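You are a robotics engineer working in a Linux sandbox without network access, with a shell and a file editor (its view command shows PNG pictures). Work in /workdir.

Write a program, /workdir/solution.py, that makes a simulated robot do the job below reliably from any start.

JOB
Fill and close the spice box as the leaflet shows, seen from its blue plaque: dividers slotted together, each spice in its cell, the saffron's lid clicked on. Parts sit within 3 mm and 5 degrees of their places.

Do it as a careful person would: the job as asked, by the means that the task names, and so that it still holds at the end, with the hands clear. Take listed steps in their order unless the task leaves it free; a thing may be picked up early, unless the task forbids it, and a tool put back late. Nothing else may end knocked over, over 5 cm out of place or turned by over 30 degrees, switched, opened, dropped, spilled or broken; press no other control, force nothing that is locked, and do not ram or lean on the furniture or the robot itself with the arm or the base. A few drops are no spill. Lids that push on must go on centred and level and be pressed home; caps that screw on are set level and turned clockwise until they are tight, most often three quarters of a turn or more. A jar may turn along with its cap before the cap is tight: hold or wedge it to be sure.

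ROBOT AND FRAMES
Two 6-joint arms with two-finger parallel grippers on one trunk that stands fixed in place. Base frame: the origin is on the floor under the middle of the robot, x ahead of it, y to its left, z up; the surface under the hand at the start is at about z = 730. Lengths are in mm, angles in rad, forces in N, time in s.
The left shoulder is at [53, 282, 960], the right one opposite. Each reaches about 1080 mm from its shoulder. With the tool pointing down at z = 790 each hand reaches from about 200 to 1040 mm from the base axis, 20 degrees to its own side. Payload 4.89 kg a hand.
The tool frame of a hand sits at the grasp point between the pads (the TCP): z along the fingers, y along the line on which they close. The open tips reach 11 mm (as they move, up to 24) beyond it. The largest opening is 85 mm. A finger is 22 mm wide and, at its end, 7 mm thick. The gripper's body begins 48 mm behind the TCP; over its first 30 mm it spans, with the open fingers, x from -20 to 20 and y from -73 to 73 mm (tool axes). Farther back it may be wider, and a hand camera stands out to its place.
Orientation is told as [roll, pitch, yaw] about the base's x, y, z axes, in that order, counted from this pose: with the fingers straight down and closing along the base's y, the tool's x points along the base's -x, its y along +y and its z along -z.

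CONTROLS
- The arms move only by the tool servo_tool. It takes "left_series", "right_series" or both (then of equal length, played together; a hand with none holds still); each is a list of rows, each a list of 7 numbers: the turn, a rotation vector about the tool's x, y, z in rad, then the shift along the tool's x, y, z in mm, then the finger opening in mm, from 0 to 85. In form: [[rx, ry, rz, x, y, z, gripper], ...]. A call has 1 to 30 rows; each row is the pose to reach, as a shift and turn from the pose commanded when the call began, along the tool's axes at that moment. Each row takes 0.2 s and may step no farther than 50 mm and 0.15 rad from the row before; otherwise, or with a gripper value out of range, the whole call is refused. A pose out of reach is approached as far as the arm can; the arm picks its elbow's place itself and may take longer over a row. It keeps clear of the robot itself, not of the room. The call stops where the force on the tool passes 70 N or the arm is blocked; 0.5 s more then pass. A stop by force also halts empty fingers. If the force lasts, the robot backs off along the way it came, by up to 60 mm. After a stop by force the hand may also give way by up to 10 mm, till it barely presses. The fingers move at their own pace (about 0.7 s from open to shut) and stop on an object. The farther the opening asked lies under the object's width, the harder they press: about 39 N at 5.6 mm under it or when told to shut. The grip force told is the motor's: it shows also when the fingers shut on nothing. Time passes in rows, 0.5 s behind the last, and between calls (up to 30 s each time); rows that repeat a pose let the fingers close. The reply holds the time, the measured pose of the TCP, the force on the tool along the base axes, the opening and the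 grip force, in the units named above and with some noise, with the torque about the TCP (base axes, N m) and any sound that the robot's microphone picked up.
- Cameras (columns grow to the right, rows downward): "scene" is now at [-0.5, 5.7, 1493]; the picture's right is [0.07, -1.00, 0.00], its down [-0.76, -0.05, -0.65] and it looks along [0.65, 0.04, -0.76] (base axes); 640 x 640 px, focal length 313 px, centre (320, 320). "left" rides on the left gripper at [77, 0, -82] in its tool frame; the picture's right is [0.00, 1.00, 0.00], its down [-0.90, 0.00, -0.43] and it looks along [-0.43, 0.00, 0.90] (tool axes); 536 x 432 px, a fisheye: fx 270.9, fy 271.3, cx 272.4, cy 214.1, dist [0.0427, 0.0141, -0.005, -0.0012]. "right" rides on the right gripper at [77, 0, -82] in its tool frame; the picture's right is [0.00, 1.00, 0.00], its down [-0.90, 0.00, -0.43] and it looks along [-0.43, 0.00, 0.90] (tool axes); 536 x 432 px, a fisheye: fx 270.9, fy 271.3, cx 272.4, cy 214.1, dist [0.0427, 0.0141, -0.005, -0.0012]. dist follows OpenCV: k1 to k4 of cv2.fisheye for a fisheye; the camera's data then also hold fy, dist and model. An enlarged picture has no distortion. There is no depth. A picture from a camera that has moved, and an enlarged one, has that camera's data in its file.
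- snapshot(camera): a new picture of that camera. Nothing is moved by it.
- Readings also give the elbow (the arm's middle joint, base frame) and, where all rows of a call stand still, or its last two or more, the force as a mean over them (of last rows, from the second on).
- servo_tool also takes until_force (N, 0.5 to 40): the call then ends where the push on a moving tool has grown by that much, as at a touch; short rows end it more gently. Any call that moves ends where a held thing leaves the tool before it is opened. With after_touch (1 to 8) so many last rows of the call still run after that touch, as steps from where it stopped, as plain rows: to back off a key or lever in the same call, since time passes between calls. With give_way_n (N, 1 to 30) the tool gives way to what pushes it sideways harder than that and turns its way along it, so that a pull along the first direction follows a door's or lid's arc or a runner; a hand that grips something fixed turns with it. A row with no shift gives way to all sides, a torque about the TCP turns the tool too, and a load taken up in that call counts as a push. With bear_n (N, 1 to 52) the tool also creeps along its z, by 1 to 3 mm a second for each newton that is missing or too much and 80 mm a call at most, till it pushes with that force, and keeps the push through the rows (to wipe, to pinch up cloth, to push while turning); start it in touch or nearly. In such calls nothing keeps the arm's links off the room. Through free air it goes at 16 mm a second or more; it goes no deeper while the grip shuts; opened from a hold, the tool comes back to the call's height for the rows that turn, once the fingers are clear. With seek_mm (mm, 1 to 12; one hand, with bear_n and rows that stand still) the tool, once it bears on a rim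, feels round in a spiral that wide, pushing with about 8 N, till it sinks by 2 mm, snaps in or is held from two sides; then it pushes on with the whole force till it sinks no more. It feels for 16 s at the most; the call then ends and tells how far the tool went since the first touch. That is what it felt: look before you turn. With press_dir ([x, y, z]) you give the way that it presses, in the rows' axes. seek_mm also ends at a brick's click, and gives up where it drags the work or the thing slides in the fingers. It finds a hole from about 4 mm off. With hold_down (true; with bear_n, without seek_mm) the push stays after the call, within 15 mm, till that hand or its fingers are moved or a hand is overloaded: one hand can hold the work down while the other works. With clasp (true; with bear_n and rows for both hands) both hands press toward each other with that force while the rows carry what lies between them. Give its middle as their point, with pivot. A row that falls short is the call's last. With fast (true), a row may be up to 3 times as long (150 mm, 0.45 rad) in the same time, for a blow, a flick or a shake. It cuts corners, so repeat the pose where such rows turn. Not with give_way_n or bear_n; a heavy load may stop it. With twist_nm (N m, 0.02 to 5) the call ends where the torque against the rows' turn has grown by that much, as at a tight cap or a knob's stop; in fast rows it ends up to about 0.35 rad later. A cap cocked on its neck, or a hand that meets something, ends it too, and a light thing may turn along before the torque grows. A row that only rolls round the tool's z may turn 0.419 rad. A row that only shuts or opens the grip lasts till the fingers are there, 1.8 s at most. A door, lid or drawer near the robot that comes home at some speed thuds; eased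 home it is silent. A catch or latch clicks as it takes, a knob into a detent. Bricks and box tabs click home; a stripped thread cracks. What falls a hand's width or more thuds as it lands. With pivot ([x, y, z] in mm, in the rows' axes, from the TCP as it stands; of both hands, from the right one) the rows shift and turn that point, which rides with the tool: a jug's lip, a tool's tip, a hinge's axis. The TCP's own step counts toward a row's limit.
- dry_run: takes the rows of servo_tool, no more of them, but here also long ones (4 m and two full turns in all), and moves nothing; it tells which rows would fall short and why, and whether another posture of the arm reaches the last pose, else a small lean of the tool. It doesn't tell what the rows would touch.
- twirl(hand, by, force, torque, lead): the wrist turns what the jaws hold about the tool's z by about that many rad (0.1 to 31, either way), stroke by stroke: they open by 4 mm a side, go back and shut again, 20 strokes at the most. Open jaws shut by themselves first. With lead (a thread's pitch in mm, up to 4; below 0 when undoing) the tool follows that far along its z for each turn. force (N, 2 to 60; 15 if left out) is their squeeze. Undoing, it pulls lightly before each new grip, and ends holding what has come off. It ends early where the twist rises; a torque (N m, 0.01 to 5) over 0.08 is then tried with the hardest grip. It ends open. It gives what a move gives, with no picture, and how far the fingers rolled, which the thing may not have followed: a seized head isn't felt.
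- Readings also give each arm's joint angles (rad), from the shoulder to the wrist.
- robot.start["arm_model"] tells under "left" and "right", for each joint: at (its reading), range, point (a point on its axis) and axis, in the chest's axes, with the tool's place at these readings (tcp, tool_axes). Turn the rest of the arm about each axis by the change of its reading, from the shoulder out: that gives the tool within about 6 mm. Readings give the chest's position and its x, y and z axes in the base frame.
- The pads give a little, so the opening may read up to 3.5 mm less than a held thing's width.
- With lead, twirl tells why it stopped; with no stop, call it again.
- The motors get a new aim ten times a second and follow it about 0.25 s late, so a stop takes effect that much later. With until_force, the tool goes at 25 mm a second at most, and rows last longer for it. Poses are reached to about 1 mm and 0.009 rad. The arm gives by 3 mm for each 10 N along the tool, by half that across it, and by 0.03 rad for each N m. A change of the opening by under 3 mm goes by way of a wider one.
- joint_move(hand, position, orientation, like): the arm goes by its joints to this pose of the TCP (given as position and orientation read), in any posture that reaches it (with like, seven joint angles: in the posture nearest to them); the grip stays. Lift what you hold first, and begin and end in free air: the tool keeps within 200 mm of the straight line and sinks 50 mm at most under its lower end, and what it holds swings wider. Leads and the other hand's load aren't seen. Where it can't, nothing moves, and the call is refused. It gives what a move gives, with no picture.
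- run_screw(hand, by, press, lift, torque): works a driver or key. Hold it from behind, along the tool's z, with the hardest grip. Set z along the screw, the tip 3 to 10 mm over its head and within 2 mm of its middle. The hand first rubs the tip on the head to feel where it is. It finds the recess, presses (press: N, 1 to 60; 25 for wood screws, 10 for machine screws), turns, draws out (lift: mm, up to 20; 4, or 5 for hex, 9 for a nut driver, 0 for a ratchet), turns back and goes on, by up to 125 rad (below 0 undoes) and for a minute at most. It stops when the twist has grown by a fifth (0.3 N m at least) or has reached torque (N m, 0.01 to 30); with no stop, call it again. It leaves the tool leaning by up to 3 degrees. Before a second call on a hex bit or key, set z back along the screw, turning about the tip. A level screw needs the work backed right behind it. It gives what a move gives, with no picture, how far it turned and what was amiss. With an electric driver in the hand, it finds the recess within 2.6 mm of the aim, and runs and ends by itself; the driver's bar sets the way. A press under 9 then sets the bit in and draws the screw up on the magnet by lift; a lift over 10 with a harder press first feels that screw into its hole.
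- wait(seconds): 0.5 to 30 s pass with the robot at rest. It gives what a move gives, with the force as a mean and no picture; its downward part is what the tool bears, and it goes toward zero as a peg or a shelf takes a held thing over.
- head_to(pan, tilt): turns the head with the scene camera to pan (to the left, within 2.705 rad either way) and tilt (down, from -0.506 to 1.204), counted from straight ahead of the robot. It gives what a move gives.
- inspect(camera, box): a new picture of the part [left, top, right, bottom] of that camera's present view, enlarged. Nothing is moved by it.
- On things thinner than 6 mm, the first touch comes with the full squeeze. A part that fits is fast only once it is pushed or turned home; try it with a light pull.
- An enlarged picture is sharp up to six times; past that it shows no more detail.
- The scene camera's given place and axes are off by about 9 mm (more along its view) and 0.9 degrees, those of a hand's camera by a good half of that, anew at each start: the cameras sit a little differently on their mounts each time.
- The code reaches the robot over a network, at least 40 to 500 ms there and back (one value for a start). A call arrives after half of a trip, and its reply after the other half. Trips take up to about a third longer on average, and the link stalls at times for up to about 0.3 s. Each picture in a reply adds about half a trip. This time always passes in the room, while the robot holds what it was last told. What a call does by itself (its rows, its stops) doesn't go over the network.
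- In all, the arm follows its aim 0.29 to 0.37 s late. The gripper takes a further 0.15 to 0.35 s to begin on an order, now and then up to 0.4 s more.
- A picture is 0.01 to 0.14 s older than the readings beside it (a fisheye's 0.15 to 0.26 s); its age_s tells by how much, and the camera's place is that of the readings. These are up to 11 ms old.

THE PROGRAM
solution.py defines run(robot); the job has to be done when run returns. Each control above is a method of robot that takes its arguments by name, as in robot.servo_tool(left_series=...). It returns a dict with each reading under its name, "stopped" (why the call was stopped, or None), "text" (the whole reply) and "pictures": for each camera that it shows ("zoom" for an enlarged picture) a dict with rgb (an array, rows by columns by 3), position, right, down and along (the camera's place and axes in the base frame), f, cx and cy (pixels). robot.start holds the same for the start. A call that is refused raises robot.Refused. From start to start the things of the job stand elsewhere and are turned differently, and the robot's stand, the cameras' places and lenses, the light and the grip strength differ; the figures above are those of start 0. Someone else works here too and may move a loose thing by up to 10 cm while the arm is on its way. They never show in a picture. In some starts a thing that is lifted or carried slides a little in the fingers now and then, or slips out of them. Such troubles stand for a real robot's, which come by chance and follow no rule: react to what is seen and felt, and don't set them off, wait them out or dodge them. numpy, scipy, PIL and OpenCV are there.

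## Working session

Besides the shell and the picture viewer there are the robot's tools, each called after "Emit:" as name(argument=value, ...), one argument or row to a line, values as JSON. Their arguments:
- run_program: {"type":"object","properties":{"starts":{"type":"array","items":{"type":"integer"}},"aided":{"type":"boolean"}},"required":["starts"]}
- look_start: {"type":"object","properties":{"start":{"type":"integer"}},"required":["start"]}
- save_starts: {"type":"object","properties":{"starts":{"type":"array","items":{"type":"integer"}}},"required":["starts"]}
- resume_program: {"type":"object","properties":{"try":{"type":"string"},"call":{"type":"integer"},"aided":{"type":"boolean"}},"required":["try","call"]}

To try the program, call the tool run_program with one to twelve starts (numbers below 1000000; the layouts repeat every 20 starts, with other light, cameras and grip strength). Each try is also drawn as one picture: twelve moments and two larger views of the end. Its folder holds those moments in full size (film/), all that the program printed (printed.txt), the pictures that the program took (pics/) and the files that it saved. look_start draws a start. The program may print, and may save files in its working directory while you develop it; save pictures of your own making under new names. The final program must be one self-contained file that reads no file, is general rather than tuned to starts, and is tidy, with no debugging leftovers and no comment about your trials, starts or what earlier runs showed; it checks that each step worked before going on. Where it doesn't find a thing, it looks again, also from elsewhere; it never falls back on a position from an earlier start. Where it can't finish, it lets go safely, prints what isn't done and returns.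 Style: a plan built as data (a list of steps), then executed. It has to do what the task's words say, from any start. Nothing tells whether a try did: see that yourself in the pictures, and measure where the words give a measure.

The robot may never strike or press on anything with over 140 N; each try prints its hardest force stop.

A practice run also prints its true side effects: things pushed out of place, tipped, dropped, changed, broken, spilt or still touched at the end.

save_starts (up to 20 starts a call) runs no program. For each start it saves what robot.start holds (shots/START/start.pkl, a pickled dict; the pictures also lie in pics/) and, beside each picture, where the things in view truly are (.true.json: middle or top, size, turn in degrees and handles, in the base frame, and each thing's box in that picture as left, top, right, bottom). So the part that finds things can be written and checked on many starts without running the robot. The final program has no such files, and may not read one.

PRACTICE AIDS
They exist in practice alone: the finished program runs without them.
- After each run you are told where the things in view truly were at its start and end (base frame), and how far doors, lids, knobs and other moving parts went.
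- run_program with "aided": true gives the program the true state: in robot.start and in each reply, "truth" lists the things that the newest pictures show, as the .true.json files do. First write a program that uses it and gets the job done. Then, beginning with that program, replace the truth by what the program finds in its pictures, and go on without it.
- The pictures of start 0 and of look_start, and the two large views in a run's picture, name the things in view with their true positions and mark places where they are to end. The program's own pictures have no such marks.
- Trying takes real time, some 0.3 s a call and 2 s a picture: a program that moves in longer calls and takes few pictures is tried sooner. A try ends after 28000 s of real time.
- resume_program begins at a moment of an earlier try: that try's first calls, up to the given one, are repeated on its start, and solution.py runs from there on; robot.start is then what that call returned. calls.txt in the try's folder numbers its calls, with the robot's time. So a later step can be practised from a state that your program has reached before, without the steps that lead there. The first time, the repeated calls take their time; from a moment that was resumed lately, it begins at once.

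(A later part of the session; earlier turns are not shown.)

```bash
cd /workdir && wc -l src/* dev/*.py && cat src/a_head.py src/b_view.py
```

```text
    78 src/a_head.py
   196 src/b_view.py
   276 src/c_find.py
   294 src/c_loose.py
   205 src/d_hand.py
   573 src/e_job.py
    47 dev/ba0.py
    48 dev/base.py
     9 dev/build.py
    25 dev/drops.py
    74 dev/harness.py
    11 dev/leaf.py
    45 dev/lib.py
    11 dev/mont.py
    25 dev/rect.py
     7 dev/show.py
    12 dev/t_boxfit.py
    10 dev/t_c.py
    22 dev/t_coarse.py
    21 dev/t_col.py
    20 dev/t_cups.py
    16 dev/t_disc.py
    19 dev/t_div.py
    16 dev/t_divcol.py
    34 dev/t_fall.py
    27 dev/t_fall2.py
    13 dev/t_gap.py
    10 dev/t_grips.py
    20 dev/t_hd.py
    23 dev/t_held.py
    15 dev/t_ins.py
    17 dev/t_lid.py
    16 dev/t_lid2.py
    13 dev/t_ortho.py
     9 dev/t_ortho2.py
    16 dev/t_reach.py
    16 dev/t_rim.py
    12 dev/t_seg.py
    15 dev/t_slips.py
    16 dev/t_trace.py
    68 dev/x_drop.py
  2400 total
"""Fill and close the masala box with two arms, guided by the hand cameras and by touch.

Lengths are in mm, angles in rad, forces in N.  The left hand fits the dividers and the
box lid, the right hand the cups and the saffron's lid.  PLAN, at the end, lists the steps.
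"""
from collections import namedtuple
from itertools import combinations, product

import cv2
import numpy as np
from scipy.ndimage import gaussian_filter1d, map_coordinates, maximum_filter, uniform_filter1d
from scipy.optimize import least_squares
from scipy.spatial.transform import Rotation

# ---------------------------------------------------------------- the parts

TABLE = 730.0
BOX_HALF, BOX_WALL = 99.3, TABLE + 30.7
LIP_HALF, BOX_TOP = 93.7, TABLE + 37.0
BOX_INSIDE, BOX_FLOOR = 86.5, TABLE + 7.0
PLAQUE_HALF = 26.0
GROOVE, CELL = 29.4, 59.1
DIVIDER_HALF, DIVIDER_THICK, DIVIDER_HIGH = 89.6, 5.0, 30.0
RACK_TOP, RACK_PITCH = TABLE + 35.0, 30.0
CUP_WIDE, CUP_RIM, CUP_HIGH = 48.6, 23.7, 46.0
CAP_RADIUS, CAP_HIGH, CAP_OVER = 27.0, 12.0, 3.0
LID_HALF, LID_HIGH, KNOB_HIGH, KNOB_WIDE = 99.3, 38.8, 62.0, 26.5

# ---------------------------------------------------------------- geometry

UP = np.array([0.0, 0.0, 1.0])
TOOL_DOWN = np.diag([-1.0, 1.0, -1.0])
CAMERA_AT = np.array([77.0, 0.0, -82.0])
CAMERA_AXES = Rotation.from_matrix(
    np.array([[0, 1, 0], [-0.9022, 0, -0.4314], [-0.4314, 0, 0.9022]]).T).as_matrix()


def turn(vector):
    return Rotation.from_rotvec(vector).as_matrix()


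def turn_vector(matrix):
    return Rotation.from_matrix(matrix).as_rotvec()


def tool_axes(yaw, pitch=0.0, roll=0.0):
    return Rotation.from_euler("xyz", [roll, pitch, yaw]).as_matrix() @ TOOL_DOWN


def heading(angle):
    return np.array([np.cos(angle), np.sin(angle), 0.0])


def wrap(angle, period=2 * np.pi):
    return (angle + period / 2) % period - period / 2


def at_height(place, z):
    return np.array([place[0], place[1], z])


def apart(a, b):
    return float(np.hypot(a[0] - b[0], a[1] - b[1]))


def unit(vectors):
    return vectors / np.maximum(np.linalg.norm(vectors, axis=-1, keepdims=True), 1e-9)


def ramp(value, zero, one):
    return np.clip((value - zero) / (one - zero), 0.0, 1.0)


def fingertip(opening):
    """How far the fingertips reach beyond the TCP."""
    return float(np.interp(opening, [0, 25, 50, 62, 72, 85], [24.2, 23.8, 21.0, 18.6, 15.8, 11.0]))


# ---------------------------------------------------------------- pictures

class View:
    """A hand camera's picture with the poses of the tool and of the camera."""

    def __init__(self, picture, opening, mount):
        self.picture, self.opening = picture, opening
        self.rgb = picture["rgb"].astype(np.float32)
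        given = np.stack([picture["right"], picture["down"], picture["along"]], 1)
        self.given_axes = Rotation.from_matrix(given).as_matrix()
        self.tool_axes = self.given_axes @ CAMERA_AXES.T
        self.set_mount(mount)
        pixels = self.rgb[::4, ::4].reshape(-1, 3)
        light = pixels.min(1)
        self.white = np.median(pixels[light >= np.percentile(light, 75)], 0) + 1.0

    def set_mount(self, mount):
        """mount: the camera's shift and turn on the hand, then the table's offset in height."""
        given_at = np.asarray(self.picture["position"], float) - mount[6] * UP
        self.tool_at = given_at - self.tool_axes @ CAMERA_AT
        self.at = given_at + self.given_axes @ mount[:3]
        self.axes = self.given_axes @ turn(mount[3:6])

    def project(self, points):
        lens = self.picture
        ray = (points - self.at) @ self.axes
        if "dist" in lens:
            side = np.maximum(np.hypot(ray[..., 0], ray[..., 1]), 1e-9)
            angle = np.minimum(np.arctan2(side, ray[..., 2]), 1.5)
            scale = angle * np.polyval([*lens["dist"][::-1], 1.0], angle ** 2) / side
        else:
            scale = 1.0 / np.maximum(ray[..., 2], 1e-3)
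        focal = np.array([lens["f"], lens.get("fy", lens["f"])])
        return ray[..., :2] * scale[..., None] * focal + [lens["cx"], lens["cy"]]

    def rays(self, pixels):
        """The directions of pixels of an enlarged picture."""
        lens = self.picture
        return unit(np.insert((pixels - [lens["cx"], lens["cy"]]) / lens["f"], 2, 1.0, -1) @ self.axes.T)

    def sees(self, points, margin=2.0):
        """Which points lie in the picture and are not behind the gripper."""
        pixel = self.project(points)
        rows, columns = self.rgb.shape[:2]
        seen = ((pixel > 3) & (pixel < [columns - 4, rows - 4])).all(-1)
        if "dist" in self.picture:
            seen &= np.linalg.norm(pixel - [columns / 2, rows / 2], axis=-1) < 285
        eye = (self.at - self.tool_at) @ self.tool_axes
        ray = (points - self.at) @ self.tool_axes
        for x in (13.0, 0.0, -13.0):
            share = (x - eye[0]) / np.minimum(ray[..., 0], -1e-6)
            side = np.abs(eye[1] + share * ray[..., 1]) - self.opening / 2
            depth = eye[2] + share * ray[..., 2]
            back = fingertip(self.opening) - depth
            finger = (back > -margin) & (side > -margin) & ((side < 9 + margin + 0.6 * back) | (back > 30))
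            seen &= ~((share < 1) & (finger | (depth < -40)))
        return seen

    def colours(self, points):
        pixel = self.project(points).astype(np.float32).reshape(-1, points.shape[-2], 2)
        found = cv2.remap(self.rgb, pixel[..., 0], pixel[..., 1], cv2.INTER_LINEAR,
                          borderMode=cv2.BORDER_REPLICATE)
        return found.reshape(points.shape) / self.white


class Grid:
    """A level patch of points, onto which pictures are laid as seen from straight above."""

    def __init__(self, middle, half, z, step):
        half = np.broadcast_to(half, 2)
        xs, ys = (middle[k] + np.arange(-half[k], half[k] + step / 2, step) for k in (0, 1))
        self.points = np.stack([*np.meshgrid(xs, ys, indexing="ij"),
                                np.full((len(xs), len(ys)), z)], -1)
        self.step = step

    def blend(self, views, feature, margin=6.0):
        """The weighted mean of a feature over the views, and the sum of the weights."""
        total, weights = 0.0, 0.0
        for view in views:
            steep = -unit(self.points - view.at)[..., 2]
            weight = (view.sees(self.points, margin) * steep ** 6).astype(np.float32)
            value = feature(view.colours(self.points))
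            total = total + value * (weight if value.ndim == 2 else weight[..., None])
            weights = weights + weight
        safe = np.maximum(weights, 1e-6)
        return total / (safe if total.ndim == 2 else safe[..., None]), weights

    def kernel(self, reach, angle=0.0):
        """Coordinates along and across a heading, over a square that reaches so far."""
        steps = int(reach / self.step)
        x, y = np.mgrid[-steps:steps + 1, -steps:steps + 1] * self.step
        return x * np.cos(angle) + y * np.sin(angle), y * np.cos(angle) - x * np.sin(angle)

    def peaks(self, score, spacing, least, most):
        size = int(spacing / self.step) | 1
        found = np.argwhere((score == maximum_filter(score, size)) & (score > least))
        return sorted(map(tuple, found), key=lambda cell: -score[cell])[:most]


def average(image, mask):
    """The mean of an image under a mask laid on each of its cells."""
    kernel = mask.astype(np.float32) / np.abs(mask).sum()
    return cv2.filter2D(image.astype(np.float32), -1, kernel, borderType=cv2.BORDER_CONSTANT)


def brightness(colour):
    return colour.mean(-1)


def any_change(colour):
    """A feature of three parts, whose change counts whichever way it goes."""
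    return np.sqrt(colour)


def warmth(colour):
    return (colour[..., 0] - colour[..., 2]) / (colour[..., 0] + colour[..., 2] + 0.1)


def shade(colour):
    """Red against green, green against blue and brightness, each as a logarithm."""
    logs = np.log(colour + 0.05)
    return np.stack([logs[..., 0] - logs[..., 1], logs[..., 1] - logs[..., 2],
                     np.log(brightness(colour) + 0.05)], -1)


def red_wood(colour):
    red, yellow, light = np.moveaxis(shade(colour), -1, 0)
    return ramp(red, 0.06, 0.16) * ramp(red - yellow, -0.04, 0.04) * ramp(light, -0.1, -0.3)


def off_wood(colour):
    """Rises from wood to the table, whether that is lit or in shadow."""
    return np.clip(colour[..., 2], 0.3, 0.6) - np.clip(warmth(colour), 0.04, 0.2)


def blueness(colour):
    return ramp((colour[..., 2] - colour[..., 0]) / (colour[..., 2] + colour[..., 0] + 0.1), 0.12, 0.28)


def find_edges(view, points, along, outward, reach, feature, blur=0.7):
    """Seek the steepest rise of a feature across an outline, within reach (mm) of each point.

    Gives the pixels found, the outline's normals in the picture and the heights of the rises.
    """
    pixel = view.project(points)
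    tangent = unit(view.project(points + along) - pixel)
    normal = tangent[:, ::-1] * [-1, 1]
    per_mm = ((view.project(points + outward) - pixel) * normal).sum(1)
    normal *= np.sign(per_mm)[:, None]
    scale = np.median(view.picture["f"] / np.linalg.norm(points - view.at, axis=1))
    reach = max(reach * scale, 1.5)
    offsets = np.arange(-reach - 4 * blur, reach + 4 * blur, 0.25)
    spots = (pixel[:, None, None] + offsets[:, None, None] * normal[:, None, None]
             + np.array([-1.0, 0.0, 1.0])[:, None] * tangent[:, None, None])
    colour = np.stack([map_coordinates(view.rgb[..., k], [spots[..., 1], spots[..., 0]], order=1,
                                       mode="nearest") for k in range(3)], -1).mean(2) / view.white
    slope = gaussian_filter1d(feature(colour), 4 * blur, axis=1, order=1, mode="nearest") * 10 * blur
    if slope.ndim == 3:
        slope = np.linalg.norm(slope, axis=-1)
    best = np.where(np.abs(offsets) <= reach, slope, -np.inf).argmax(1)
    before, peak, after = (slope[np.arange(len(best)), best + k] for k in (-1, 0, 1))
    true_peak = (peak >= before) & (peak >= after)
    shift = offsets[best] + 0.125 * (before - after) / np.minimum(before - 2 * peak + after, -1e-9) * true_peak
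    return pixel + shift[:, None] * normal, normal, peak * true_peak


def fit_outline(views, outline, start, passes, prior=None):
    """Fit the parameters of a model to edges in the pictures.

    outline(view, parameters) gives points, their tangents and their outward normals (zero where a
    point is of no use); passes lists (reach, feature, least rise).  Gives the parameters and, for
    each view, which points were in sight and which of them lie on an edge.
    """
    values = np.array(start, float)
    for reach, feature, least in passes:
        found = []
        for view in views:
            points, along, outward = outline(view, values)
            pixel, normal, rise = find_edges(view, points, along, outward, reach, feature)
            seen = view.sees(points) & outward.any(1)
            found.append((pixel, normal, seen, seen & (rise > least)))

        def misses(trial):
            return [((view.project(outline(view, trial)[0]) - pixel) * normal).sum(1)
                    for view, (pixel, normal, _, _) in zip(views, found)]

        def residuals(trial):
            used = [miss[edge] for miss, (_, _, _, edge) in zip(misses(trial), found)]
            return np.concatenate(used + [0.01 * (trial - start), prior(trial) if prior else []])

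        values = least_squares(residuals, values, loss="cauchy", f_scale=0.4 * max(reach, 1.0),
                               x_scale="jac", max_nfev=25).x
    return values, [(seen, edge & (np.abs(miss) < 0.9))
                    for miss, (_, _, seen, edge) in zip(misses(values), found)]
```

```bash
cd /workdir && cat src/d_hand.py
```

```text
# ---------------------------------------------------------------- the hands

ARM_LENGTH, WRIST_LINK, WRIST_ASIDE, TOOL_LENGTH = 817.0, 100.0, 134.0, 242.0


class Trouble(Exception):
    """A step did not come out as it should."""


def pose(place, yaw, pitch=0.0, roll=0.0):
    return np.array([*place[:3], yaw, pitch, roll], float)


def shifted(start, x=0.0, y=0.0, z=0.0):
    return start + [x, y, z, 0, 0, 0]


class Hand:
    """One arm.  A pose is (x, y, z, yaw, pitch, roll), in the frame that its camera measures in."""

    def __init__(self, robot, side):
        self.robot, self.side = robot, side
        self.lens = robot.start["pictures"][side]
        self.shoulder = np.add(robot.start["chest position"], robot.start["arm_model"][side]["point"][0])
        self.mount, self.offset = np.zeros(7), np.zeros(3)
        self.held_width, self.sounds = 0.0, []
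        self.note(robot.start)
        self.ordered, self.grip = self.reading.copy(), min(self.opening, 85.0)

    def note(self, reply):
        self.reply = reply
        self.reading = np.array([*reply[f"{self.side}_position"], *reply[f"{self.side}_orientation"][::-1]])
        self.opening = reply[f"{self.side}_width"]
        self.torque = reply[f"{self.side}_wrist_torque"] @ tool_axes(*self.reading[3:])
        self.sounds.append(str(reply.get("heard")))

    @property
    def at(self):
        return shifted(self.reading, *self.offset)

    @property
    def aim(self):
        return shifted(self.ordered, *self.offset)

    def bearing(self, place):
        """The heading from the shoulder to a place."""
        return float(np.arctan2(place[1] - self.shoulder[1], place[0] - self.shoulder[0]))

    def slack(self, goal):
        """How much farther the arm could stretch at a pose."""
        fingers = tool_axes(*goal[3:])[:, 2]
        wrist = goal[:3] - TOOL_LENGTH * fingers
        skew = np.arcsin(min(WRIST_ASIDE / apart(wrist, self.shoulder), 1.0))
        plane = self.bearing(wrist) + np.sign(self.shoulder[1]) * skew
        joint = wrist - WRIST_LINK * unit(np.cross(fingers, heading(plane + np.pi / 2))) - self.shoulder
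        return ARM_LENGTH - float(np.hypot(joint @ heading(plane), joint[2]))

    def lookout(self, place, height, yaw, pitch):
        """The pose that puts the camera at a height over a place, or as near to that as it reaches."""
        for back in range(0, 600, 15):
            lean = min(pitch, 0.3 - np.arctan2(back, height - TABLE))
            eye = at_height(place, height) - back * heading(self.bearing(place))
            goal = pose(eye - tool_axes(yaw, lean) @ CAMERA_AT, yaw, lean)
            if self.slack(goal) > 15:
                break
        return goal

    def play(self, poses, grip=None, **options):
        """Run through poses, one to a row; gives why the call was stopped, or None."""
        self.grip = self.grip if grip is None else grip
        path = np.array([self.ordered] + [shifted(step, *-self.offset) for step in poses])
        axes = tool_axes(*path[0, 3:])
        rows = [[*turn_vector(axes.T @ tool_axes(*step[3:])), *(step[:3] - path[0, :3]) @ axes, self.grip]
                for step in path[1:]]
        self.note(self.robot.servo_tool(**{f"{self.side}_series": np.array(rows).tolist()}, **options))
        stopped = self.reply["stopped"]
        self.ordered = path[-1]
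        if stopped:
            fine = np.linspace(path[:-1], path[1:], 21).reshape(-1, 6)
            self.ordered = fine[np.linalg.norm((fine - self.reading) * [1, 1, 1, 100, 100, 100], axis=1).argmin()]
        elif "bear_n" in options:
            self.ordered = self.ordered.copy()
            self.ordered[2] = self.reading[2]
        slipped = "left the tool" in (stopped or "") or self.opening < self.held_width / 2
        if slipped or np.linalg.norm((self.ordered - self.reading) * [1, 1, 1, 100, 100, 100]) > 6:
            self.ordered = self.reading.copy()
        dbg('   play', self.side, len(poses), options, stopped and (stopped[:17] + ' touch' if 'as much as' in stopped else stopped), self.at, round(self.reply[self.side + '_contact_force'][2], 1), round(self.torque[1], 2), self.opening, sound(self.reply))
        if slipped:
            self.held_width = 0.0
            raise Trouble("the part slipped out of the fingers")
        return stopped

    def line(self, goal, step, grip=None, rest=3, **options):
        """Go straight to a pose in rows of at most step mm, then rest; gives why it stopped, or None."""
        start = self.aim
        count = max(np.linalg.norm(goal[:3] - start[:3]) / step, np.linalg.norm(goal[3:] - start[3:]) / 0.13)
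        shares = np.linspace(0, 1, int(count) + 2)[1:]
        if step > 10 and len(shares) > 1:
            shares = np.concatenate([[shares[0] / 3], shares[:-1], [1 - shares[0] / 3, 1.0]])
        poses = [start + share * (goal - start) for share in shares] + [goal] * rest
        size = 30 if np.abs(goal[3:] - start[3:]).sum() < 2.8 else 20
        for first in range(0, len(poses), size):
            stopped = self.play(poses[first:first + size], grip, **options)
            if stopped:
                return stopped
        return None

    def move(self, goal, step=40.0, grip=None, rest=3):
        """Go through free air to a pose."""
        for _ in range(2):
            stopped = self.line(goal, step, grip, rest)
            if not stopped and np.linalg.norm(self.at[:3] - goal[:3]) < 8:
                return
            if stopped or np.linalg.norm(self.reply[f"{self.side}_contact_force"]) > 12:
                break
        raise Trouble(f"the {self.side} hand did not get to its place ({stopped})")

    def settle(self, goal):
        """Take out the small error that a move leaves."""
        for _ in range(2):
            error = goal - self.at
            if np.abs(error * [1, 1, 0.3, 110, 60, 60]).max() < 0.65:
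                break
            self.play([self.aim + 0.8 * error] * 3)

    def touch(self, goal, force, step):
        """Go towards a pose until something pushes back; tells whether it did."""
        stopped = self.line(goal, step, rest=0, until_force=force)
        if stopped and "as much as was asked" not in stopped:
            raise Trouble(f"the {self.side} hand was stopped ({stopped})")
        return bool(stopped)

    def rise(self, z, step=25.0):
        if self.aim[2] < z - 2:
            self.move(pose(at_height(self.aim, z), *self.aim[3:]), step, rest=0)

    def travel(self, goal, clear, step=40.0, grip=None):
        """Go to a pose, crossing over at no less than the clear height."""
        self.rise(clear)
        if goal[2] < clear - 2:
            self.move(pose(at_height(goal, clear), *goal[3:]), step, grip, rest=0)
        self.move(goal, step, grip)

    def approach(self, goal, grip=None):
        """Go straight to a pose, feeling the way over the last stretch; tells whether it got there."""
        way = goal - self.aim
        share = 1.0 - 130.0 / max(np.linalg.norm(way[:3]), 1.0)
        if share > 0.1 or np.abs(way[3:]).max() > 0.2 or grip not in (None, self.grip):
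            self.move(pose(self.aim[:3] + max(share, 0.0) * way[:3], *goal[3:]), grip=grip, rest=0)
        if self.touch(goal, 4, 5):
            return False
        self.play([goal] * 2)
        return True

    def set_grip(self, opening):
        self.held_width = 0.0
        self.play([self.aim] * 5, opening)

    def grasp(self, width):
        """Shut the fingers on a part of this width."""
        self.set_grip(0.0)
        if abs(self.opening - width) > min(3.5, width / 2):
            raise Trouble(f"the fingers shut to {self.opening:.0f} mm, not {width:.0f} mm")
        self.held_width = self.opening

    def release(self):
        self.set_grip(min(self.opening + 11.0, 85.0))

    def feel(self, top, force):
        """Press on a spot from above with the shut fingertips; gives its height."""
        over = pose(top + (fingertip(0.0) + 16) * UP, self.aim[3])
        self.travel(over, over[2], 20)
        self.set_grip(0.0)
        met = self.touch(shifted(over, z=-23), 3, 1)
        if met and self.at[2] < over[2] - 11:
            self.touch(shifted(self.aim, z=-4 - 0.3 * force), force - 3, 1)
        height = self.at[2] - fingertip(0.0)
        self.rise(over[2])
        return height

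    def look(self, around=None):
        """A picture: the whole view, or the part that holds the given points, enlarged."""
        if around is None:
            picture = self.robot.snapshot(camera=self.side)["pictures"][self.side]
        else:
            axes = tool_axes(*self.reading[3:])
            right, down, along = (axes @ CAMERA_AXES).T
            blind = View({**self.lens, "position": self.reading[:3] + axes @ CAMERA_AT,
                          "right": right, "down": down, "along": along}, self.opening, self.mount)
            pixels = blind.project(np.reshape(around, (-1, 3)))
            size = np.array(self.lens["rgb"].shape[1::-1])
            low = np.clip(pixels.min(0) - 8, 0, size - 60)
            high = np.clip(pixels.max(0) + 8, low + 50, size - 1)
            picture = self.robot.inspect(camera=self.side, box=[int(v) for v in (*low, *high)])["pictures"]["zoom"]
        view = View(picture, self.opening, self.mount)
        gap = view.tool_at - self.reading[:3] - self.offset
        if np.linalg.norm(gap) < 3:
            self.offset = self.offset + 0.25 * gap
        return view


def cube(middle, half):
    return np.asarray(middle[:3]) + np.array(np.meshgrid(*[[-1, 1]] * 3)).T.reshape(-1, 3) * half
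```

```bash
cd /workdir && cat src/e_job.py
```

```text
# ---------------------------------------------------------------- knowing where things are

CLEAR = TABLE + 130.0
BACK = 700.0  # the leaflets stand beyond this x
PARKED = {"left": pose((470, 470, 1060), 0.0), "right": pose((470, -450, 1060), 0.0)}
SURVEY_HEIGHT, SURVEY_LIMIT = TABLE + 400.0, 790.0
SURVEY_SHIFTS = ((0, 0), (-50, 70), (-25, -70), (60, 30), (-90, -30))  # other standpoints for each try
SPICE_SPOTS = {
    "left": ((360, 130), (510, 180), (650, 130), (780, 170)),
    "right": ((350, -80), (500, -50), (650, -80), (780, -50), (770, -300), (600, -330), (430, -300))}
CALIBRATION_VIEWS = (  # the camera's shift ahead and its height over the box, the tool's yaw and pitch
    (0, 260, 0.0, 0.3), (0, 230, 1.45, 0.3), (0, 300, 0.7, 0.0), (-85, 250, 0.0, -0.2),
    (0, 190, -0.6, 0.2), (0, 230, -1.45, 0.3))
MOUNT_SPREAD = np.array([6, 6, 6, 0.012, 0.012, 0.012, 3])


class Job:
    """The two hands and all that is known about the parts."""

    def __init__(self, robot):
        self.left, self.right = Hand(robot, "left"), Hand(robot, "right")
        self.busy = self.right
        self.attempt = 0
        self.box = self.rack = None  # x, y and yaw
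        self.places = {}  # for each part, where the middle of its top last was: x, y, z and yaw
        self.barred = []  # grips that met something on the way down, as poses
        self.taken = None  # the name of the part in hand, and the pose in which it was gripped

    def use(self, hand):
        if hand is not self.busy:
            park(self.busy)
        self.busy = hand
        return hand

    def in_box(self, ahead, left, z):
        """A place in the box, as told from its plaque."""
        return at_height(self.box, z) + turn(self.box[2] * UP) @ [ahead, left, 0.0]

    def room_at(self, point, place, strangers):
        """How far a point is from whatever stands around the part at a place."""
        def from_block(middle, yaw, half):
            local = ((point - at_height(middle, 0.0)) @ turn(yaw * UP))[:2]
            return np.linalg.norm(np.maximum(np.abs(local) - half, 0.0))

        lid, discs = self.places["lid"], [self.places[name] for name in DISCS if name in self.places]
        gaps = [apart(point, other) - CUP_WIDE / 2 for other in discs + strangers if apart(other, place) > 30]
        gaps += [from_block(lid, lid[3], LID_HALF), from_block(self.rack, self.rack[2], (65, DIVIDER_HALF))]
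        if apart(place, self.box) > BOX_HALF:
            gaps.append(from_block(self.box, self.box[2], BOX_HALF))
        return min(gaps)


def needed(found, what):
    if found is None:
        raise Trouble(f"{what} is not to be seen")
    return found


def park(hand):
    hand.travel(PARKED[hand.side], TABLE + 250, grip=85.0)


def look_from(hand, place, height, yaw=0.0, pitch=0.1):
    hand.travel(hand.lookout(place, height, yaw, pitch), CLEAR, grip=None if hand.held_width else 85.0)
    return hand.look()


def scan(job, hand, spots):
    """Pictures from high over some spots."""
    views = []
    for spot in np.add(spots, SURVEY_SHIFTS[job.attempt]):
        spot[0] = min(spot[0], SURVEY_LIMIT)
        pitch = np.interp(spot[0], [400, SURVEY_LIMIT], [0.2, 0.0])
        views.append(look_from(job.use(hand), spot, SURVEY_HEIGHT, 0.0, pitch))
    return views


def find_box(job):
    views = scan(job, job.left, ((450, 120), (640, 120)))
    job.box = needed(find_square(views, (600, 90), (300, 250), glass=False), "the box")


def calibrate(job, side):
    """Find how a camera sits on its hand, from several views of the box, and find the plaque."""
    hand = job.use(getattr(job, side))
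    if job.attempt:
        job.box = needed(find_square(scan(job, hand, [job.box[:2]]), job.box, 250, glass=False), "the box")
    views = [look_from(hand, job.box + [ahead, 0, 0], BOX_WALL + height, yaw, pitch)
             for ahead, height, yaw, pitch in CALIBRATION_VIEWS]
    box = needed(find_square(views[:1], job.box, 120), "the box")

    def fit(start, gap, passes, weight):
        def outline(view, values):
            view.set_mount(values[3:])
            return square_outline(view, at_height(values, TABLE), turn(values[2] * UP), BOX_PROFILE, gap)

        return fit_outline(views, outline, start, passes, lambda values: weight * values[3:] / MOUNT_SPREAD)

    values, _ = fit([*box, *hand.mount], 0.0, ((15.0, off_wood, 0.08),) + WOOD_PASSES[:2], 1.0)
    values[:3] = needed(face_plaque(views, values[:3]), "the blue plaque")
    values, marks = fit(values, PLAQUE_HALF + 8, WOOD_PASSES[2:], 0.3)
    dbg('calibrate', hand.side, values, [round(support([m]), 2) for m in marks])
    if min(support([mark]) for mark in marks) < 0.55:
        raise Trouble("the views of the box do not agree")
    hand.offset = hand.offset + (hand.mount[6] - values[9]) * UP
    job.box, hand.mount = values[:3], values[3:]


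def find_rack_and_lid(job):
    views = scan(job, job.left, ((450, 300), (620, 300), (780, 300)))
    job.rack = needed(find_rack(views, (570, 340), (220, 200)), "the rack")
    x, y, yaw = needed(find_square(views, (820, 330), 250, glass=True), "the lid")
    job.places["lid"] = np.array([x, y, TABLE + LID_HIGH, yaw])
    dbg('survey', job.rack, job.places['lid'])


def note_discs(job, views, names, middle, half, lifts=(0.0,)):
    """Seek cups or the cap in a region, standing so much higher than the table, and note where they are."""
    circles = {}
    for name in names:
        disc = DISCS[name]
        for lift in lifts:
            kind = (TABLE + disc.high + lift, disc.radius)
            if kind not in circles:
                circles[kind] = round_places(views, middle, half, *kind)
            top = find_disc(views, circles[kind], disc)
            if top is not None:
                job.places[name] = np.append(top, 0.0)
                break
        else:
            job.places.pop(name, None)
        dbg('noted', name, job.places.get(name))


def find_spices(job, names=tuple(DISCS)):
    """Look over the whole table; what is missed here is sought again when its turn comes."""
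    hands = sorted((job.left, job.right), key=lambda hand: hand is not job.busy)
    views = [view for hand in hands for view in scan(job, hand, SPICE_SPOTS[hand.side])]
    note_discs(job, views, names, (640, -70), (450, 430))


def seek_disc(job, name):
    """Look for a cup or the cap around its last place, where it may also stand on something, then all over."""
    if name in job.places:
        last = job.places[name][:2]
        hand = job.left if last[1] > 0 else job.right
        middle = np.array([min(last[0], SURVEY_LIMIT - 50), last[1]])
        views = scan(job, hand, middle + [(-90, 0), (-20, 90), (50, 0), (-20, -90)])
        lifts = (0.0, BOX_FLOOR - TABLE, BOX_TOP - TABLE, CUP_HIGH, BOX_FLOOR - TABLE + CUP_HIGH - 8)
        note_discs(job, views, [name], last, 200, lifts)
    if name not in job.places:
        find_spices(job, [name])
    return needed(job.places.get(name), f"the {name}")


def sight_disc(view, guess, disc, reach):
    """A cup or the cap within reach of a guess, from one view; or None."""
    circles = round_places([view], guess, reach, guess[2], disc.radius)
    top = find_disc([view], circles, disc)
    return at_height(top, guess[2]) if top is not None and apart(top, guess) < reach else None


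def measure_disc(hand, guess, name):
    """Where exactly a cup or the cap is that should be close below the camera."""
    disc = DISCS[name]
    top = centre_disc(hand.look(cube(guess, [disc.radius + 8, disc.radius + 8, 0])), guess, disc, 7)
    if top is None or not has_shade(disc_shade([hand.look()], top), disc):
        raise Trouble(f"the {name} is not where it should be")
    return top


def sight_box(job, hand, view):
    """Measure the box anew, from higher up if it is not where it was; tells whether it still is there."""
    box = fit_box(view, job.box)
    stayed = box is not None and apart(box, job.box) < 6
    if not stayed:
        views = scan(job, hand, job.box[:2] + [(-90, 0), (0, 0)])
        rough = needed(find_square(views, job.box, 130), "the box")
        box = needed(fit_box(views[1], needed(face_plaque(views, rough), "the blue plaque")), "the box")
        for place in job.places.values():
            if apart(place, job.box) < BOX_HALF:
                shift = turn((box[2] - job.box[2]) * UP) @ (place[:3] - at_height(job.box, 0.0))
                place[:] = [*(at_height(box, 0.0) + shift), place[3] + box[2] - job.box[2]]
    job.box = box
    return stayed


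def look_at_box(job, hand):
    """A picture from over the middle of the box, which is measured anew."""
    for _ in range(3):
        view = look_from(hand, job.box, BOX_WALL + 250, 0.0, 0.15)
        if sight_box(job, hand, view):
            return view
    raise Trouble("the box does not stay in one place")


# ---------------------------------------------------------------- moving the parts

# How a part goes into its place.  depth: how far it goes in; slack: how far short it may seem to stop,
# having slid in the fingers; force and torque: what tells that it has caught; wiggle and swing: the remedy.
Fit = namedtuple("Fit", "depth slack force torque wiggle swing")
DIVIDER_FIT = Fit(DIVIDER_HIGH, 11.0, 1.0, 0.065, 0.7, 0.006)
CUP_FIT = Fit(CUP_HIGH, 12.0, 3.0, np.inf, 1.5, 0.0)
CAP_FIT = Fit(CAP_HIGH - CAP_OVER, 6.8, 3.0, np.inf, 1.0, 0.0)
LID_FIT = Fit(BOX_TOP - BOX_WALL, 1.8, 2.0, np.inf, 1.0, 0.006)
PUT_BACK = Fit(30.0, 8.0, 2.0, np.inf, 0.8, 0.0)


def met_something(job, grip):
    job.barred.append(grip)
    return Trouble("the hand met something on its way down")


def take(job, name, goal, width, part, axes):
    """Lower the open fingers over a part and grip it; gives its place and axes in the tool's frame."""
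    hand = job.busy
    hand.settle(pose(at_height(goal, hand.aim[2]), *goal[3:]))
    if hand.touch(pose(at_height(hand.aim, goal[2]), *hand.aim[3:]), 4, 4) and hand.at[2] > goal[2] + 2.5:
        raise met_something(job, goal)
    hand.grasp(width)
    job.taken = name, hand.aim
    tool = tool_axes(*hand.at[3:])
    dbg('held', name, (part - hand.at[:3]) @ tool)
    return (part - hand.at[:3]) @ tool * [1, 0, 1], tool.T @ axes


def tool_for(held, place, yaw):
    """The tool's pose that brings a held part level to a place and a yaw."""
    tool = turn(yaw * UP) @ held[1].T
    roll, pitch, own_yaw = Rotation.from_matrix(tool @ TOOL_DOWN).as_euler("xyz")
    return pose(place - tool @ held[0], yaw + wrap(own_yaw - yaw), pitch, roll)


def hover(job, goal, z):
    """Measure the box from over its middle, with a part in hand; gives its goal, which follows the box."""
    hand = job.busy
    for _ in range(3):
        carry(hand, pose(at_height(job.box, z), *goal()[3:]))
        if sight_box(job, hand, hand.look()):
            return goal()
    raise Trouble("the box does not stay in one place")


def carry(hand, goal):
    """Move sideways and turn only at the nearer end of the way, clear of what stands at the back."""
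    hand.rise(goal[2])
    near, far = sorted((hand.aim, goal), key=lambda end: end[0])
    if far[0] > max(BACK, near[0] + 30):
        hand.move(pose((near[0], far[1], hand.aim[2]), *far[3:]), 25, rest=0)
    hand.move(goal, 25)


def work_in(hand, goal, fit):
    """Lower a held part into its place, and wiggle it where it catches."""
    start = shifted(goal, z=fit.depth + 10)
    hand.travel(start, hand.aim[2], 15)
    hand.settle(start)
    base = hand.aim

    def down(z, force, step):
        return hand.aim[2] > goal[2] + z and hand.touch(pose(at_height(base, goal[2] + z), *base[3:]), force, step)

    def hangs():
        """Whether one end of the part rests on something."""
        return abs(hand.torque[1]) > fit.torque

    caught = np.inf
    for attempt in range(7):
        if hand.at[2] < caught - 2 and not (attempt and hangs()):
            down(fit.depth - 4, fit.force, 1) or hangs() or down(6, 4, 2) or down(-6, 4, 1)
        caught = hand.at[2]
        dbg('depth', hand.at[2] - goal[2], 'off', hand.at - goal)
        if caught < goal[2] + fit.slack:
            return
        level = pose(at_height(base, hand.aim[2]), *base[3:])
        radius = fit.wiggle * (1 + 0.4 * attempt)
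        hand.play([level + [*(radius * heading(k * np.pi / 3))[:2], 0, fit.swing * np.sin(k * 0.7), 0, 0]
                   for k in range(12)] + [level] * 2, bear_n=fit.force)
    raise Trouble("it does not go in")


def leave(job, top, yaw=0.0):
    """Let go of the part in hand, which stands at this place now."""
    job.busy.release()
    job.places[job.taken[0]] = np.array([*top, yaw])
    job.taken = None


def let_go(job):
    """After trouble: put back what is still held, open the fingers and lift them clear."""
    hand, taken, job.taken = job.busy, job.taken, None
    if taken and hand.held_width:
        origin = taken[1]
        try:
            carry(hand, shifted(origin, z=70))
            work_in(hand, origin, PUT_BACK)
        except Trouble as trouble:
            print(f"  putting it back: {trouble}")
    if taken and apart(hand.at, taken[1]) > 5:
        job.places[taken[0]][[0, 1, 3]] = hand.at[[0, 1, 3]]
    hand.release()
    hand.rise(CLEAR + 20)


# ---------------------------------------------------------------- the steps

def sight_divider(job, hand, name, slot):
    """The top of a divider, where it was last let go or else in its slot of the rack."""
    in_rack = [*(at_height(job.rack, RACK_TOP) + (slot - 1.5) * RACK_PITCH * heading(job.rack[2])),
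               job.rack[2] + np.pi / 2]
    for top in ([job.places[name]] if name in job.places else []) + [np.array(in_rack)]:
        for height in (TABLE + 150, TABLE + 130):
            top[3] = wrap(top[3], np.pi)
            hand.travel(pose(at_height(top, height), top[3]), CLEAR, grip=40.0)
            top = find_divider(hand.look(top[:3] + np.outer([-125, 125], heading(top[3]))), top, slot > 1)
            if top is None:
                break
        else:
            return top
    raise Trouble(f"the {name} is not to be seen")


def fit_divider(job, slot, side):
    """The dark dividers (slots 0 and 1 of the rack) run along the plaque's side, the pale ones across."""
    hand, name = job.use(job.left), f"divider {slot + 1}"
    top = job.places[name] = sight_divider(job, hand, name, slot)
    grip = pose(top[:3] + UP, top[3])
    hand.move(shifted(grip, z=33), grip=18.0)
    held = take(job, name, grip, DIVIDER_THICK, top[:3], turn(top[3] * UP))
    hand.rise(TABLE + 105, 15)
    middle = (side * GROOVE, 0.0) if slot < 2 else (0.0, side * GROOVE)
    quarter = np.pi / 2 if slot < 2 else 0.0
    half_turn = wrap(job.box[2] + quarter, np.pi) - job.box[2]
    goal = hover(job, lambda: tool_for(held, job.in_box(*middle, BOX_TOP), job.box[2] + half_turn), TABLE + 105)
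    work_in(hand, goal, DIVIDER_FIT)
    leave(job, job.in_box(*middle, BOX_TOP), job.box[2] + half_turn)
    height = hand.feel(job.places[name][:3], 7)
    dbg('CHECK divider', height - BOX_TOP)
    if abs(height - BOX_TOP) > 2.5:
        raise Trouble(f"its top is {height - BOX_TOP:.0f} mm over the box's")


def between_cells(job, hand):
    """The yaws that put a hand's fingers in the corners of a cell."""
    yaws = wrap(job.box[2] + np.pi / 4 + np.arange(4) * np.pi / 2)
    return [yaw for yaw in yaws if abs(yaw - hand.bearing(job.box)) < 1.7]


def choose_grip(job, name, target, strangers):
    """The hand for a cup or the cap, its yaw there and over the box, and the lean that it needs to reach."""
    place, options = job.places[name][:3], []
    spread = 45 if place[2] > BOX_TOP else 62
    barred = [grip[3] for grip in job.barred if apart(grip, place) < 100]
    for yaw in np.arange(-1.6, 1.61, 0.1):
        fingers = place + np.outer([-spread, -30, 30, spread], heading(yaw + np.pi / 2))
        merit = min([job.room_at(finger, place, strangers) for finger in fingers] + [24]) - 3 * abs(yaw)
        if barred:
            camera_outward = np.sin(yaw) * (job.box[1] - place[1]) > 0
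            merit += 15 * camera_outward + sum(50 * min(abs(yaw - other), 1.0) for other in barred)
        for hand in (job.left, job.right):
            for lean in np.arange(0.0, -0.51, -0.1):
                ends = [end for end in between_cells(job, hand) if all(
                    hand.slack(pose(at_height(spot, CLEAR), end, lean)) > 15 for spot in (target, job.box))]
                if ends and hand.slack(pose(at_height(place, CLEAR), yaw, lean)) > 15:
                    end = min(ends, key=lambda end: abs(end - yaw))
                    options.append((merit + 60 * lean + 3 * (hand is job.busy), hand, yaw, end, lean))
                    break
    if not options:
        raise Trouble(f"the {name} is out of reach")
    return max(options, key=lambda option: option[0])[1:]


def grip_disc(job, name, yaw, lean):
    """Grip a cup or the cap where it has just been measured; gives how it is held."""
    disc, top = DISCS[name], job.places[name][:3]
    grip = pose(top - disc.depth * UP - fingertip(disc.wide) * tool_axes(yaw, lean)[:, 2], yaw, lean)
    if not job.busy.approach(shifted(grip, z=disc.depth + 8), disc.wide + 12):
        raise met_something(job, grip)
    return take(job, name, grip, disc.wide, top, turn(yaw * UP))


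def pick_disc(job, name, target):
    """Find, grip and lift a cup or the cap; gives how it is held, and its yaw for the box."""
    disc = DISCS[name]

    def come_to(goal):
        job.use(hand).rise(min(goal[2], CLEAR))
        if not hand.approach(goal, 85.0):
            raise met_something(job, pose(guess, yaw))

    for again in range(3):
        guess = (seek_disc(job, name) if again or name not in job.places else job.places[name])[:3]
        hand, yaw, _, lean = choose_grip(job, name, target, [])
        come_to(hand.lookout(guess - 60 * heading(yaw), TABLE + 290, yaw, lean))
        view = hand.look()
        top = sight_disc(view, guess, disc, 9)
        if top is not None:
            break
    else:
        raise Trouble(f"the {name} is not to be seen")
    around = round_places([view], top, 100, TABLE + CUP_HIGH, CUP_RIM)
    hand, yaw, end, lean = choose_grip(job, name, target, [place for score, place, _ in around if score > 0.5])
    dbg('pick', name, top, hand.side, yaw, end, lean)
    come_to(pose(at_height(top, max(top[2], TABLE + CUP_HIGH) + 54), yaw, lean))
    job.places[name][:3] = measure_disc(hand, top, name)
    held = grip_disc(job, name, yaw, lean)
    hand.rise(max(CLEAR - CUP_HIGH + disc.high, hand.aim[2] + 45), 15)
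    return held, end - job.box[2]


def cell_top(job, name):
    """Where the middle of a cup's top, or of the cap's, belongs."""
    ahead, left = CELLS.get(name, CELLS["saffron"])
    return job.in_box(ahead * CELL, left * CELL, BOX_FLOOR + CUP_HIGH + CAP_OVER * (name == "cap"))


def set_down(job, goal, top):
    """Shift a part that stands in its cell, still held, exactly to its goal, and let go of it."""
    hand = job.busy
    hand.settle(pose(at_height(goal, hand.at[2] + 1.5), *goal[3:]))
    hand.touch(shifted(hand.aim, z=-4), 2, 1)
    leave(job, top)
    hand.rise(CLEAR - 40)


def fit_cup(job, name):
    held, yaw = pick_disc(job, name, cell_top(job, name))
    hand = job.busy
    goal = hover(job, lambda: tool_for(held, cell_top(job, name), wrap(job.box[2] + yaw)), CLEAR)
    work_in(hand, goal, CUP_FIT)
    set_down(job, goal, cell_top(job, name))
    hand.move(pose(at_height(goal, CLEAR), *goal[3:]), grip=85.0)
    job.places[name][:3] = measure_disc(hand, cell_top(job, name), name)
    dbg('CHECK cup', job.places[name][:3] - cell_top(job, name))


def fit_cap(job):
    held, yaw = pick_disc(job, "cap", cell_top(job, "cap"))
    hand = job.busy
    goal = hover(job, lambda: tool_for(held, cell_top(job, "cap"), wrap(job.box[2] + yaw)), CLEAR - 20)
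    hand.move(hand.lookout(job.box - 15 * heading(goal[3]), CLEAR + 80, *goal[3:5]), 25)
    top = measure_disc(hand, cell_top(job, "saffron"), "saffron") + CAP_OVER * UP
    job.left.sounds, job.right.sounds = [], []
    work_in(hand, tool_for(held, top, goal[3]), CAP_FIT)
    hand.touch(shifted(hand.aim, z=-10), 15, 1)
    leave(job, top)
    hand.rise(CLEAR - 40)
    if hand.slack(pose(at_height(top, CLEAR), goal[3])) < 15:
        hand = job.use(job.left)
    hand.travel(pose(at_height(top, CLEAR - 20), wrap(goal[3], np.pi)), CLEAR - 20, grip=85.0)
    top = job.places["cap"][:3] = measure_disc(hand, top, "cap")
    height = hand.feel(top, 20)
    clicked = any("snap" in sound for sound in job.left.sounds + job.right.sounds)
    dbg('CHECK cap', height - top[2], clicked, top - cell_top(job, 'cap'))
    if abs(height - top[2]) > (4.0 if clicked else 1.8):
        raise Trouble("it has not clicked on")


def centre_cups(job):
    """See that each cup stands in the middle of its cell, and shift those that do not."""
    for allowed in (1.8, 2.0, 2.3, 2.7):
        hand, astray = job.use(job.left), []
        view = look_at_box(job, hand)
        for name in ["cap" if name == "saffron" else name for name in CELLS]:
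            goal, disc = cell_top(job, name), DISCS[name]
            top = centre_disc(hand.look(cube(goal, [35, 35, 0])), goal, disc, 7)
            dbg('CHECK cell', name, None if top is None else top - goal, top is not None and has_shade(disc_shade([view], top), disc))
            if top is None or apart(top, goal) > allowed:
                astray.append((name, top))
        if not astray:
            return
        for name, top in astray:
            if top is None and name != "cap":
                fit_cup(job, name)
                break
            job.places[name][:3] = needed(top, "the cap")
            yaw = min(between_cells(job, hand), key=abs)
            hand.travel(pose(at_height(top, CLEAR - 25), yaw), CLEAR - 25)
            held = grip_disc(job, name, yaw, 0.0)
            set_down(job, tool_for(held, cell_top(job, name), yaw), cell_top(job, name))
    raise Trouble("not all cups stand in the middle of their cells")


def sight_lid(job, hand):
    """The middle of the lid's top and its yaw."""
    last = job.places["lid"]
    views = [look_from(hand, last[:3] - [back, 0, 0], last[2] + height, 0.0, pitch)
             for back, height, pitch in ((70, 290, 0.0), (30, 220, 0.1))]
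    seen = fit_lid(views, last[:3], turn(last[3] * UP))
    if seen is None:
        x, y, yaw = needed(find_square(views, last, 130, glass=True), "the lid")
        job.places["lid"] = np.array([x, y, TABLE + LID_HIGH, yaw])
        seen = needed(fit_lid(views, job.places["lid"][:3], turn(yaw * UP)), "the lid")
    return np.array([*seen[0], wrap(np.arctan2(seen[1][1, 0], seen[1][0, 0]), np.pi / 2)])


def close_box(job):
    hand = job.use(job.left)
    if apart(job.places["lid"], job.box) > LID_HALF:
        look_at_box(job, hand)
    top = job.places["lid"] = sight_lid(job, hand)
    grip = pose(top[:3] + (KNOB_HIGH - LID_HIGH + 4) * UP, top[3])
    hand.travel(shifted(grip, z=30), max(CLEAR, grip[2] + 30), grip=48.0)
    held = take(job, "lid", grip, KNOB_WIDE, top[:3], turn(top[3] * UP))
    high = max(hand.aim[2] + 20, TABLE + 138)
    hand.rise(high, 15)
    closed, yaw = at_height(job.box, BOX_WALL + LID_HIGH), wrap(job.box[2], np.pi / 2)
    carry(hand, pose(at_height(closed, high), yaw))
    tool = tool_axes(*hand.at[3:])
    place, axes = needed(fit_lid([hand.look()], hand.at[:3] + tool @ held[0], tool @ held[1]), "the lid in hand")
    held = (place - hand.at[:3]) @ tool, tool.T @ axes
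    work_in(hand, tool_for(held, closed, yaw), LID_FIT)
    leave(job, closed, yaw)
    knob = closed + (KNOB_HIGH - LID_HIGH) * UP
    height = hand.feel(knob, 8)
    seen = job.places["lid"] = sight_lid(job, hand)
    dbg('CHECK lid', height - knob[2], seen - [*closed, yaw])
    if abs(height - knob[2]) > 2.0:
        raise Trouble("it does not sit down on the box")


# ---------------------------------------------------------------- the plan

CELLS = {  # in the leaflet's order; each cell is told from the plaque as (ahead, left)
    "sumac": (1, -1), "rose": (1, 0), "nigella": (1, 1),
    "salt": (0, -1), "saffron": (0, 0), "cardamom": (0, 1),
    "cumin": (-1, -1), "chilli": (-1, 0), "turmeric": (-1, 1)}

Step = namedtuple("Step", "name action arguments", defaults=[()])
PLAN = [
    Step("find the box", find_box),
    Step("align the right camera", calibrate, ["right"]),
    Step("align the left camera", calibrate, ["left"]),
    Step("find the rack and the lid", find_rack_and_lid),
    Step("fit the far dark divider", fit_divider, [0, 1]),
    Step("fit the near dark divider", fit_divider, [1, -1]),
    Step("fit the left pale divider", fit_divider, [2, 1]),
    Step("fit the right pale divider", fit_divider, [3, -1]),
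    Step("find the spices", find_spices),
    *(Step(f"put the {name} in its cell", fit_cup, [name]) for name in CELLS),
    Step("click the saffron's lid on", fit_cap),
    Step("centre the cups", centre_cups),
    Step("close the box", close_box),
]


def carry_out(job, step, refused):
    """Try a step until it has worked; tells whether it has."""
    for job.attempt in range(len(SURVEY_SHIFTS)):
        dbg('STEP', step.name, job.attempt)
        try:
            step.action(job, *step.arguments)
            return True
        except (Trouble, refused) as trouble:
            print(f"{step.name}: {trouble}")
            dbg('TROUBLE', trouble)
        try:
            let_go(job)
        except (Trouble, refused) as trouble:
            print(f"  letting go: {trouble}")
    return False


def run(robot):
    job = Job(robot)
    steps = list(PLAN)
    while steps and carry_out(job, steps[0], robot.Refused):
        steps.pop(0)
    try:
        park(job.busy)
    except (Trouble, robot.Refused) as trouble:
        print(f"parking: {trouble}")
    print("Not done: " + "; ".join(step.name for step in steps) if steps else "The box is filled and closed.")
```

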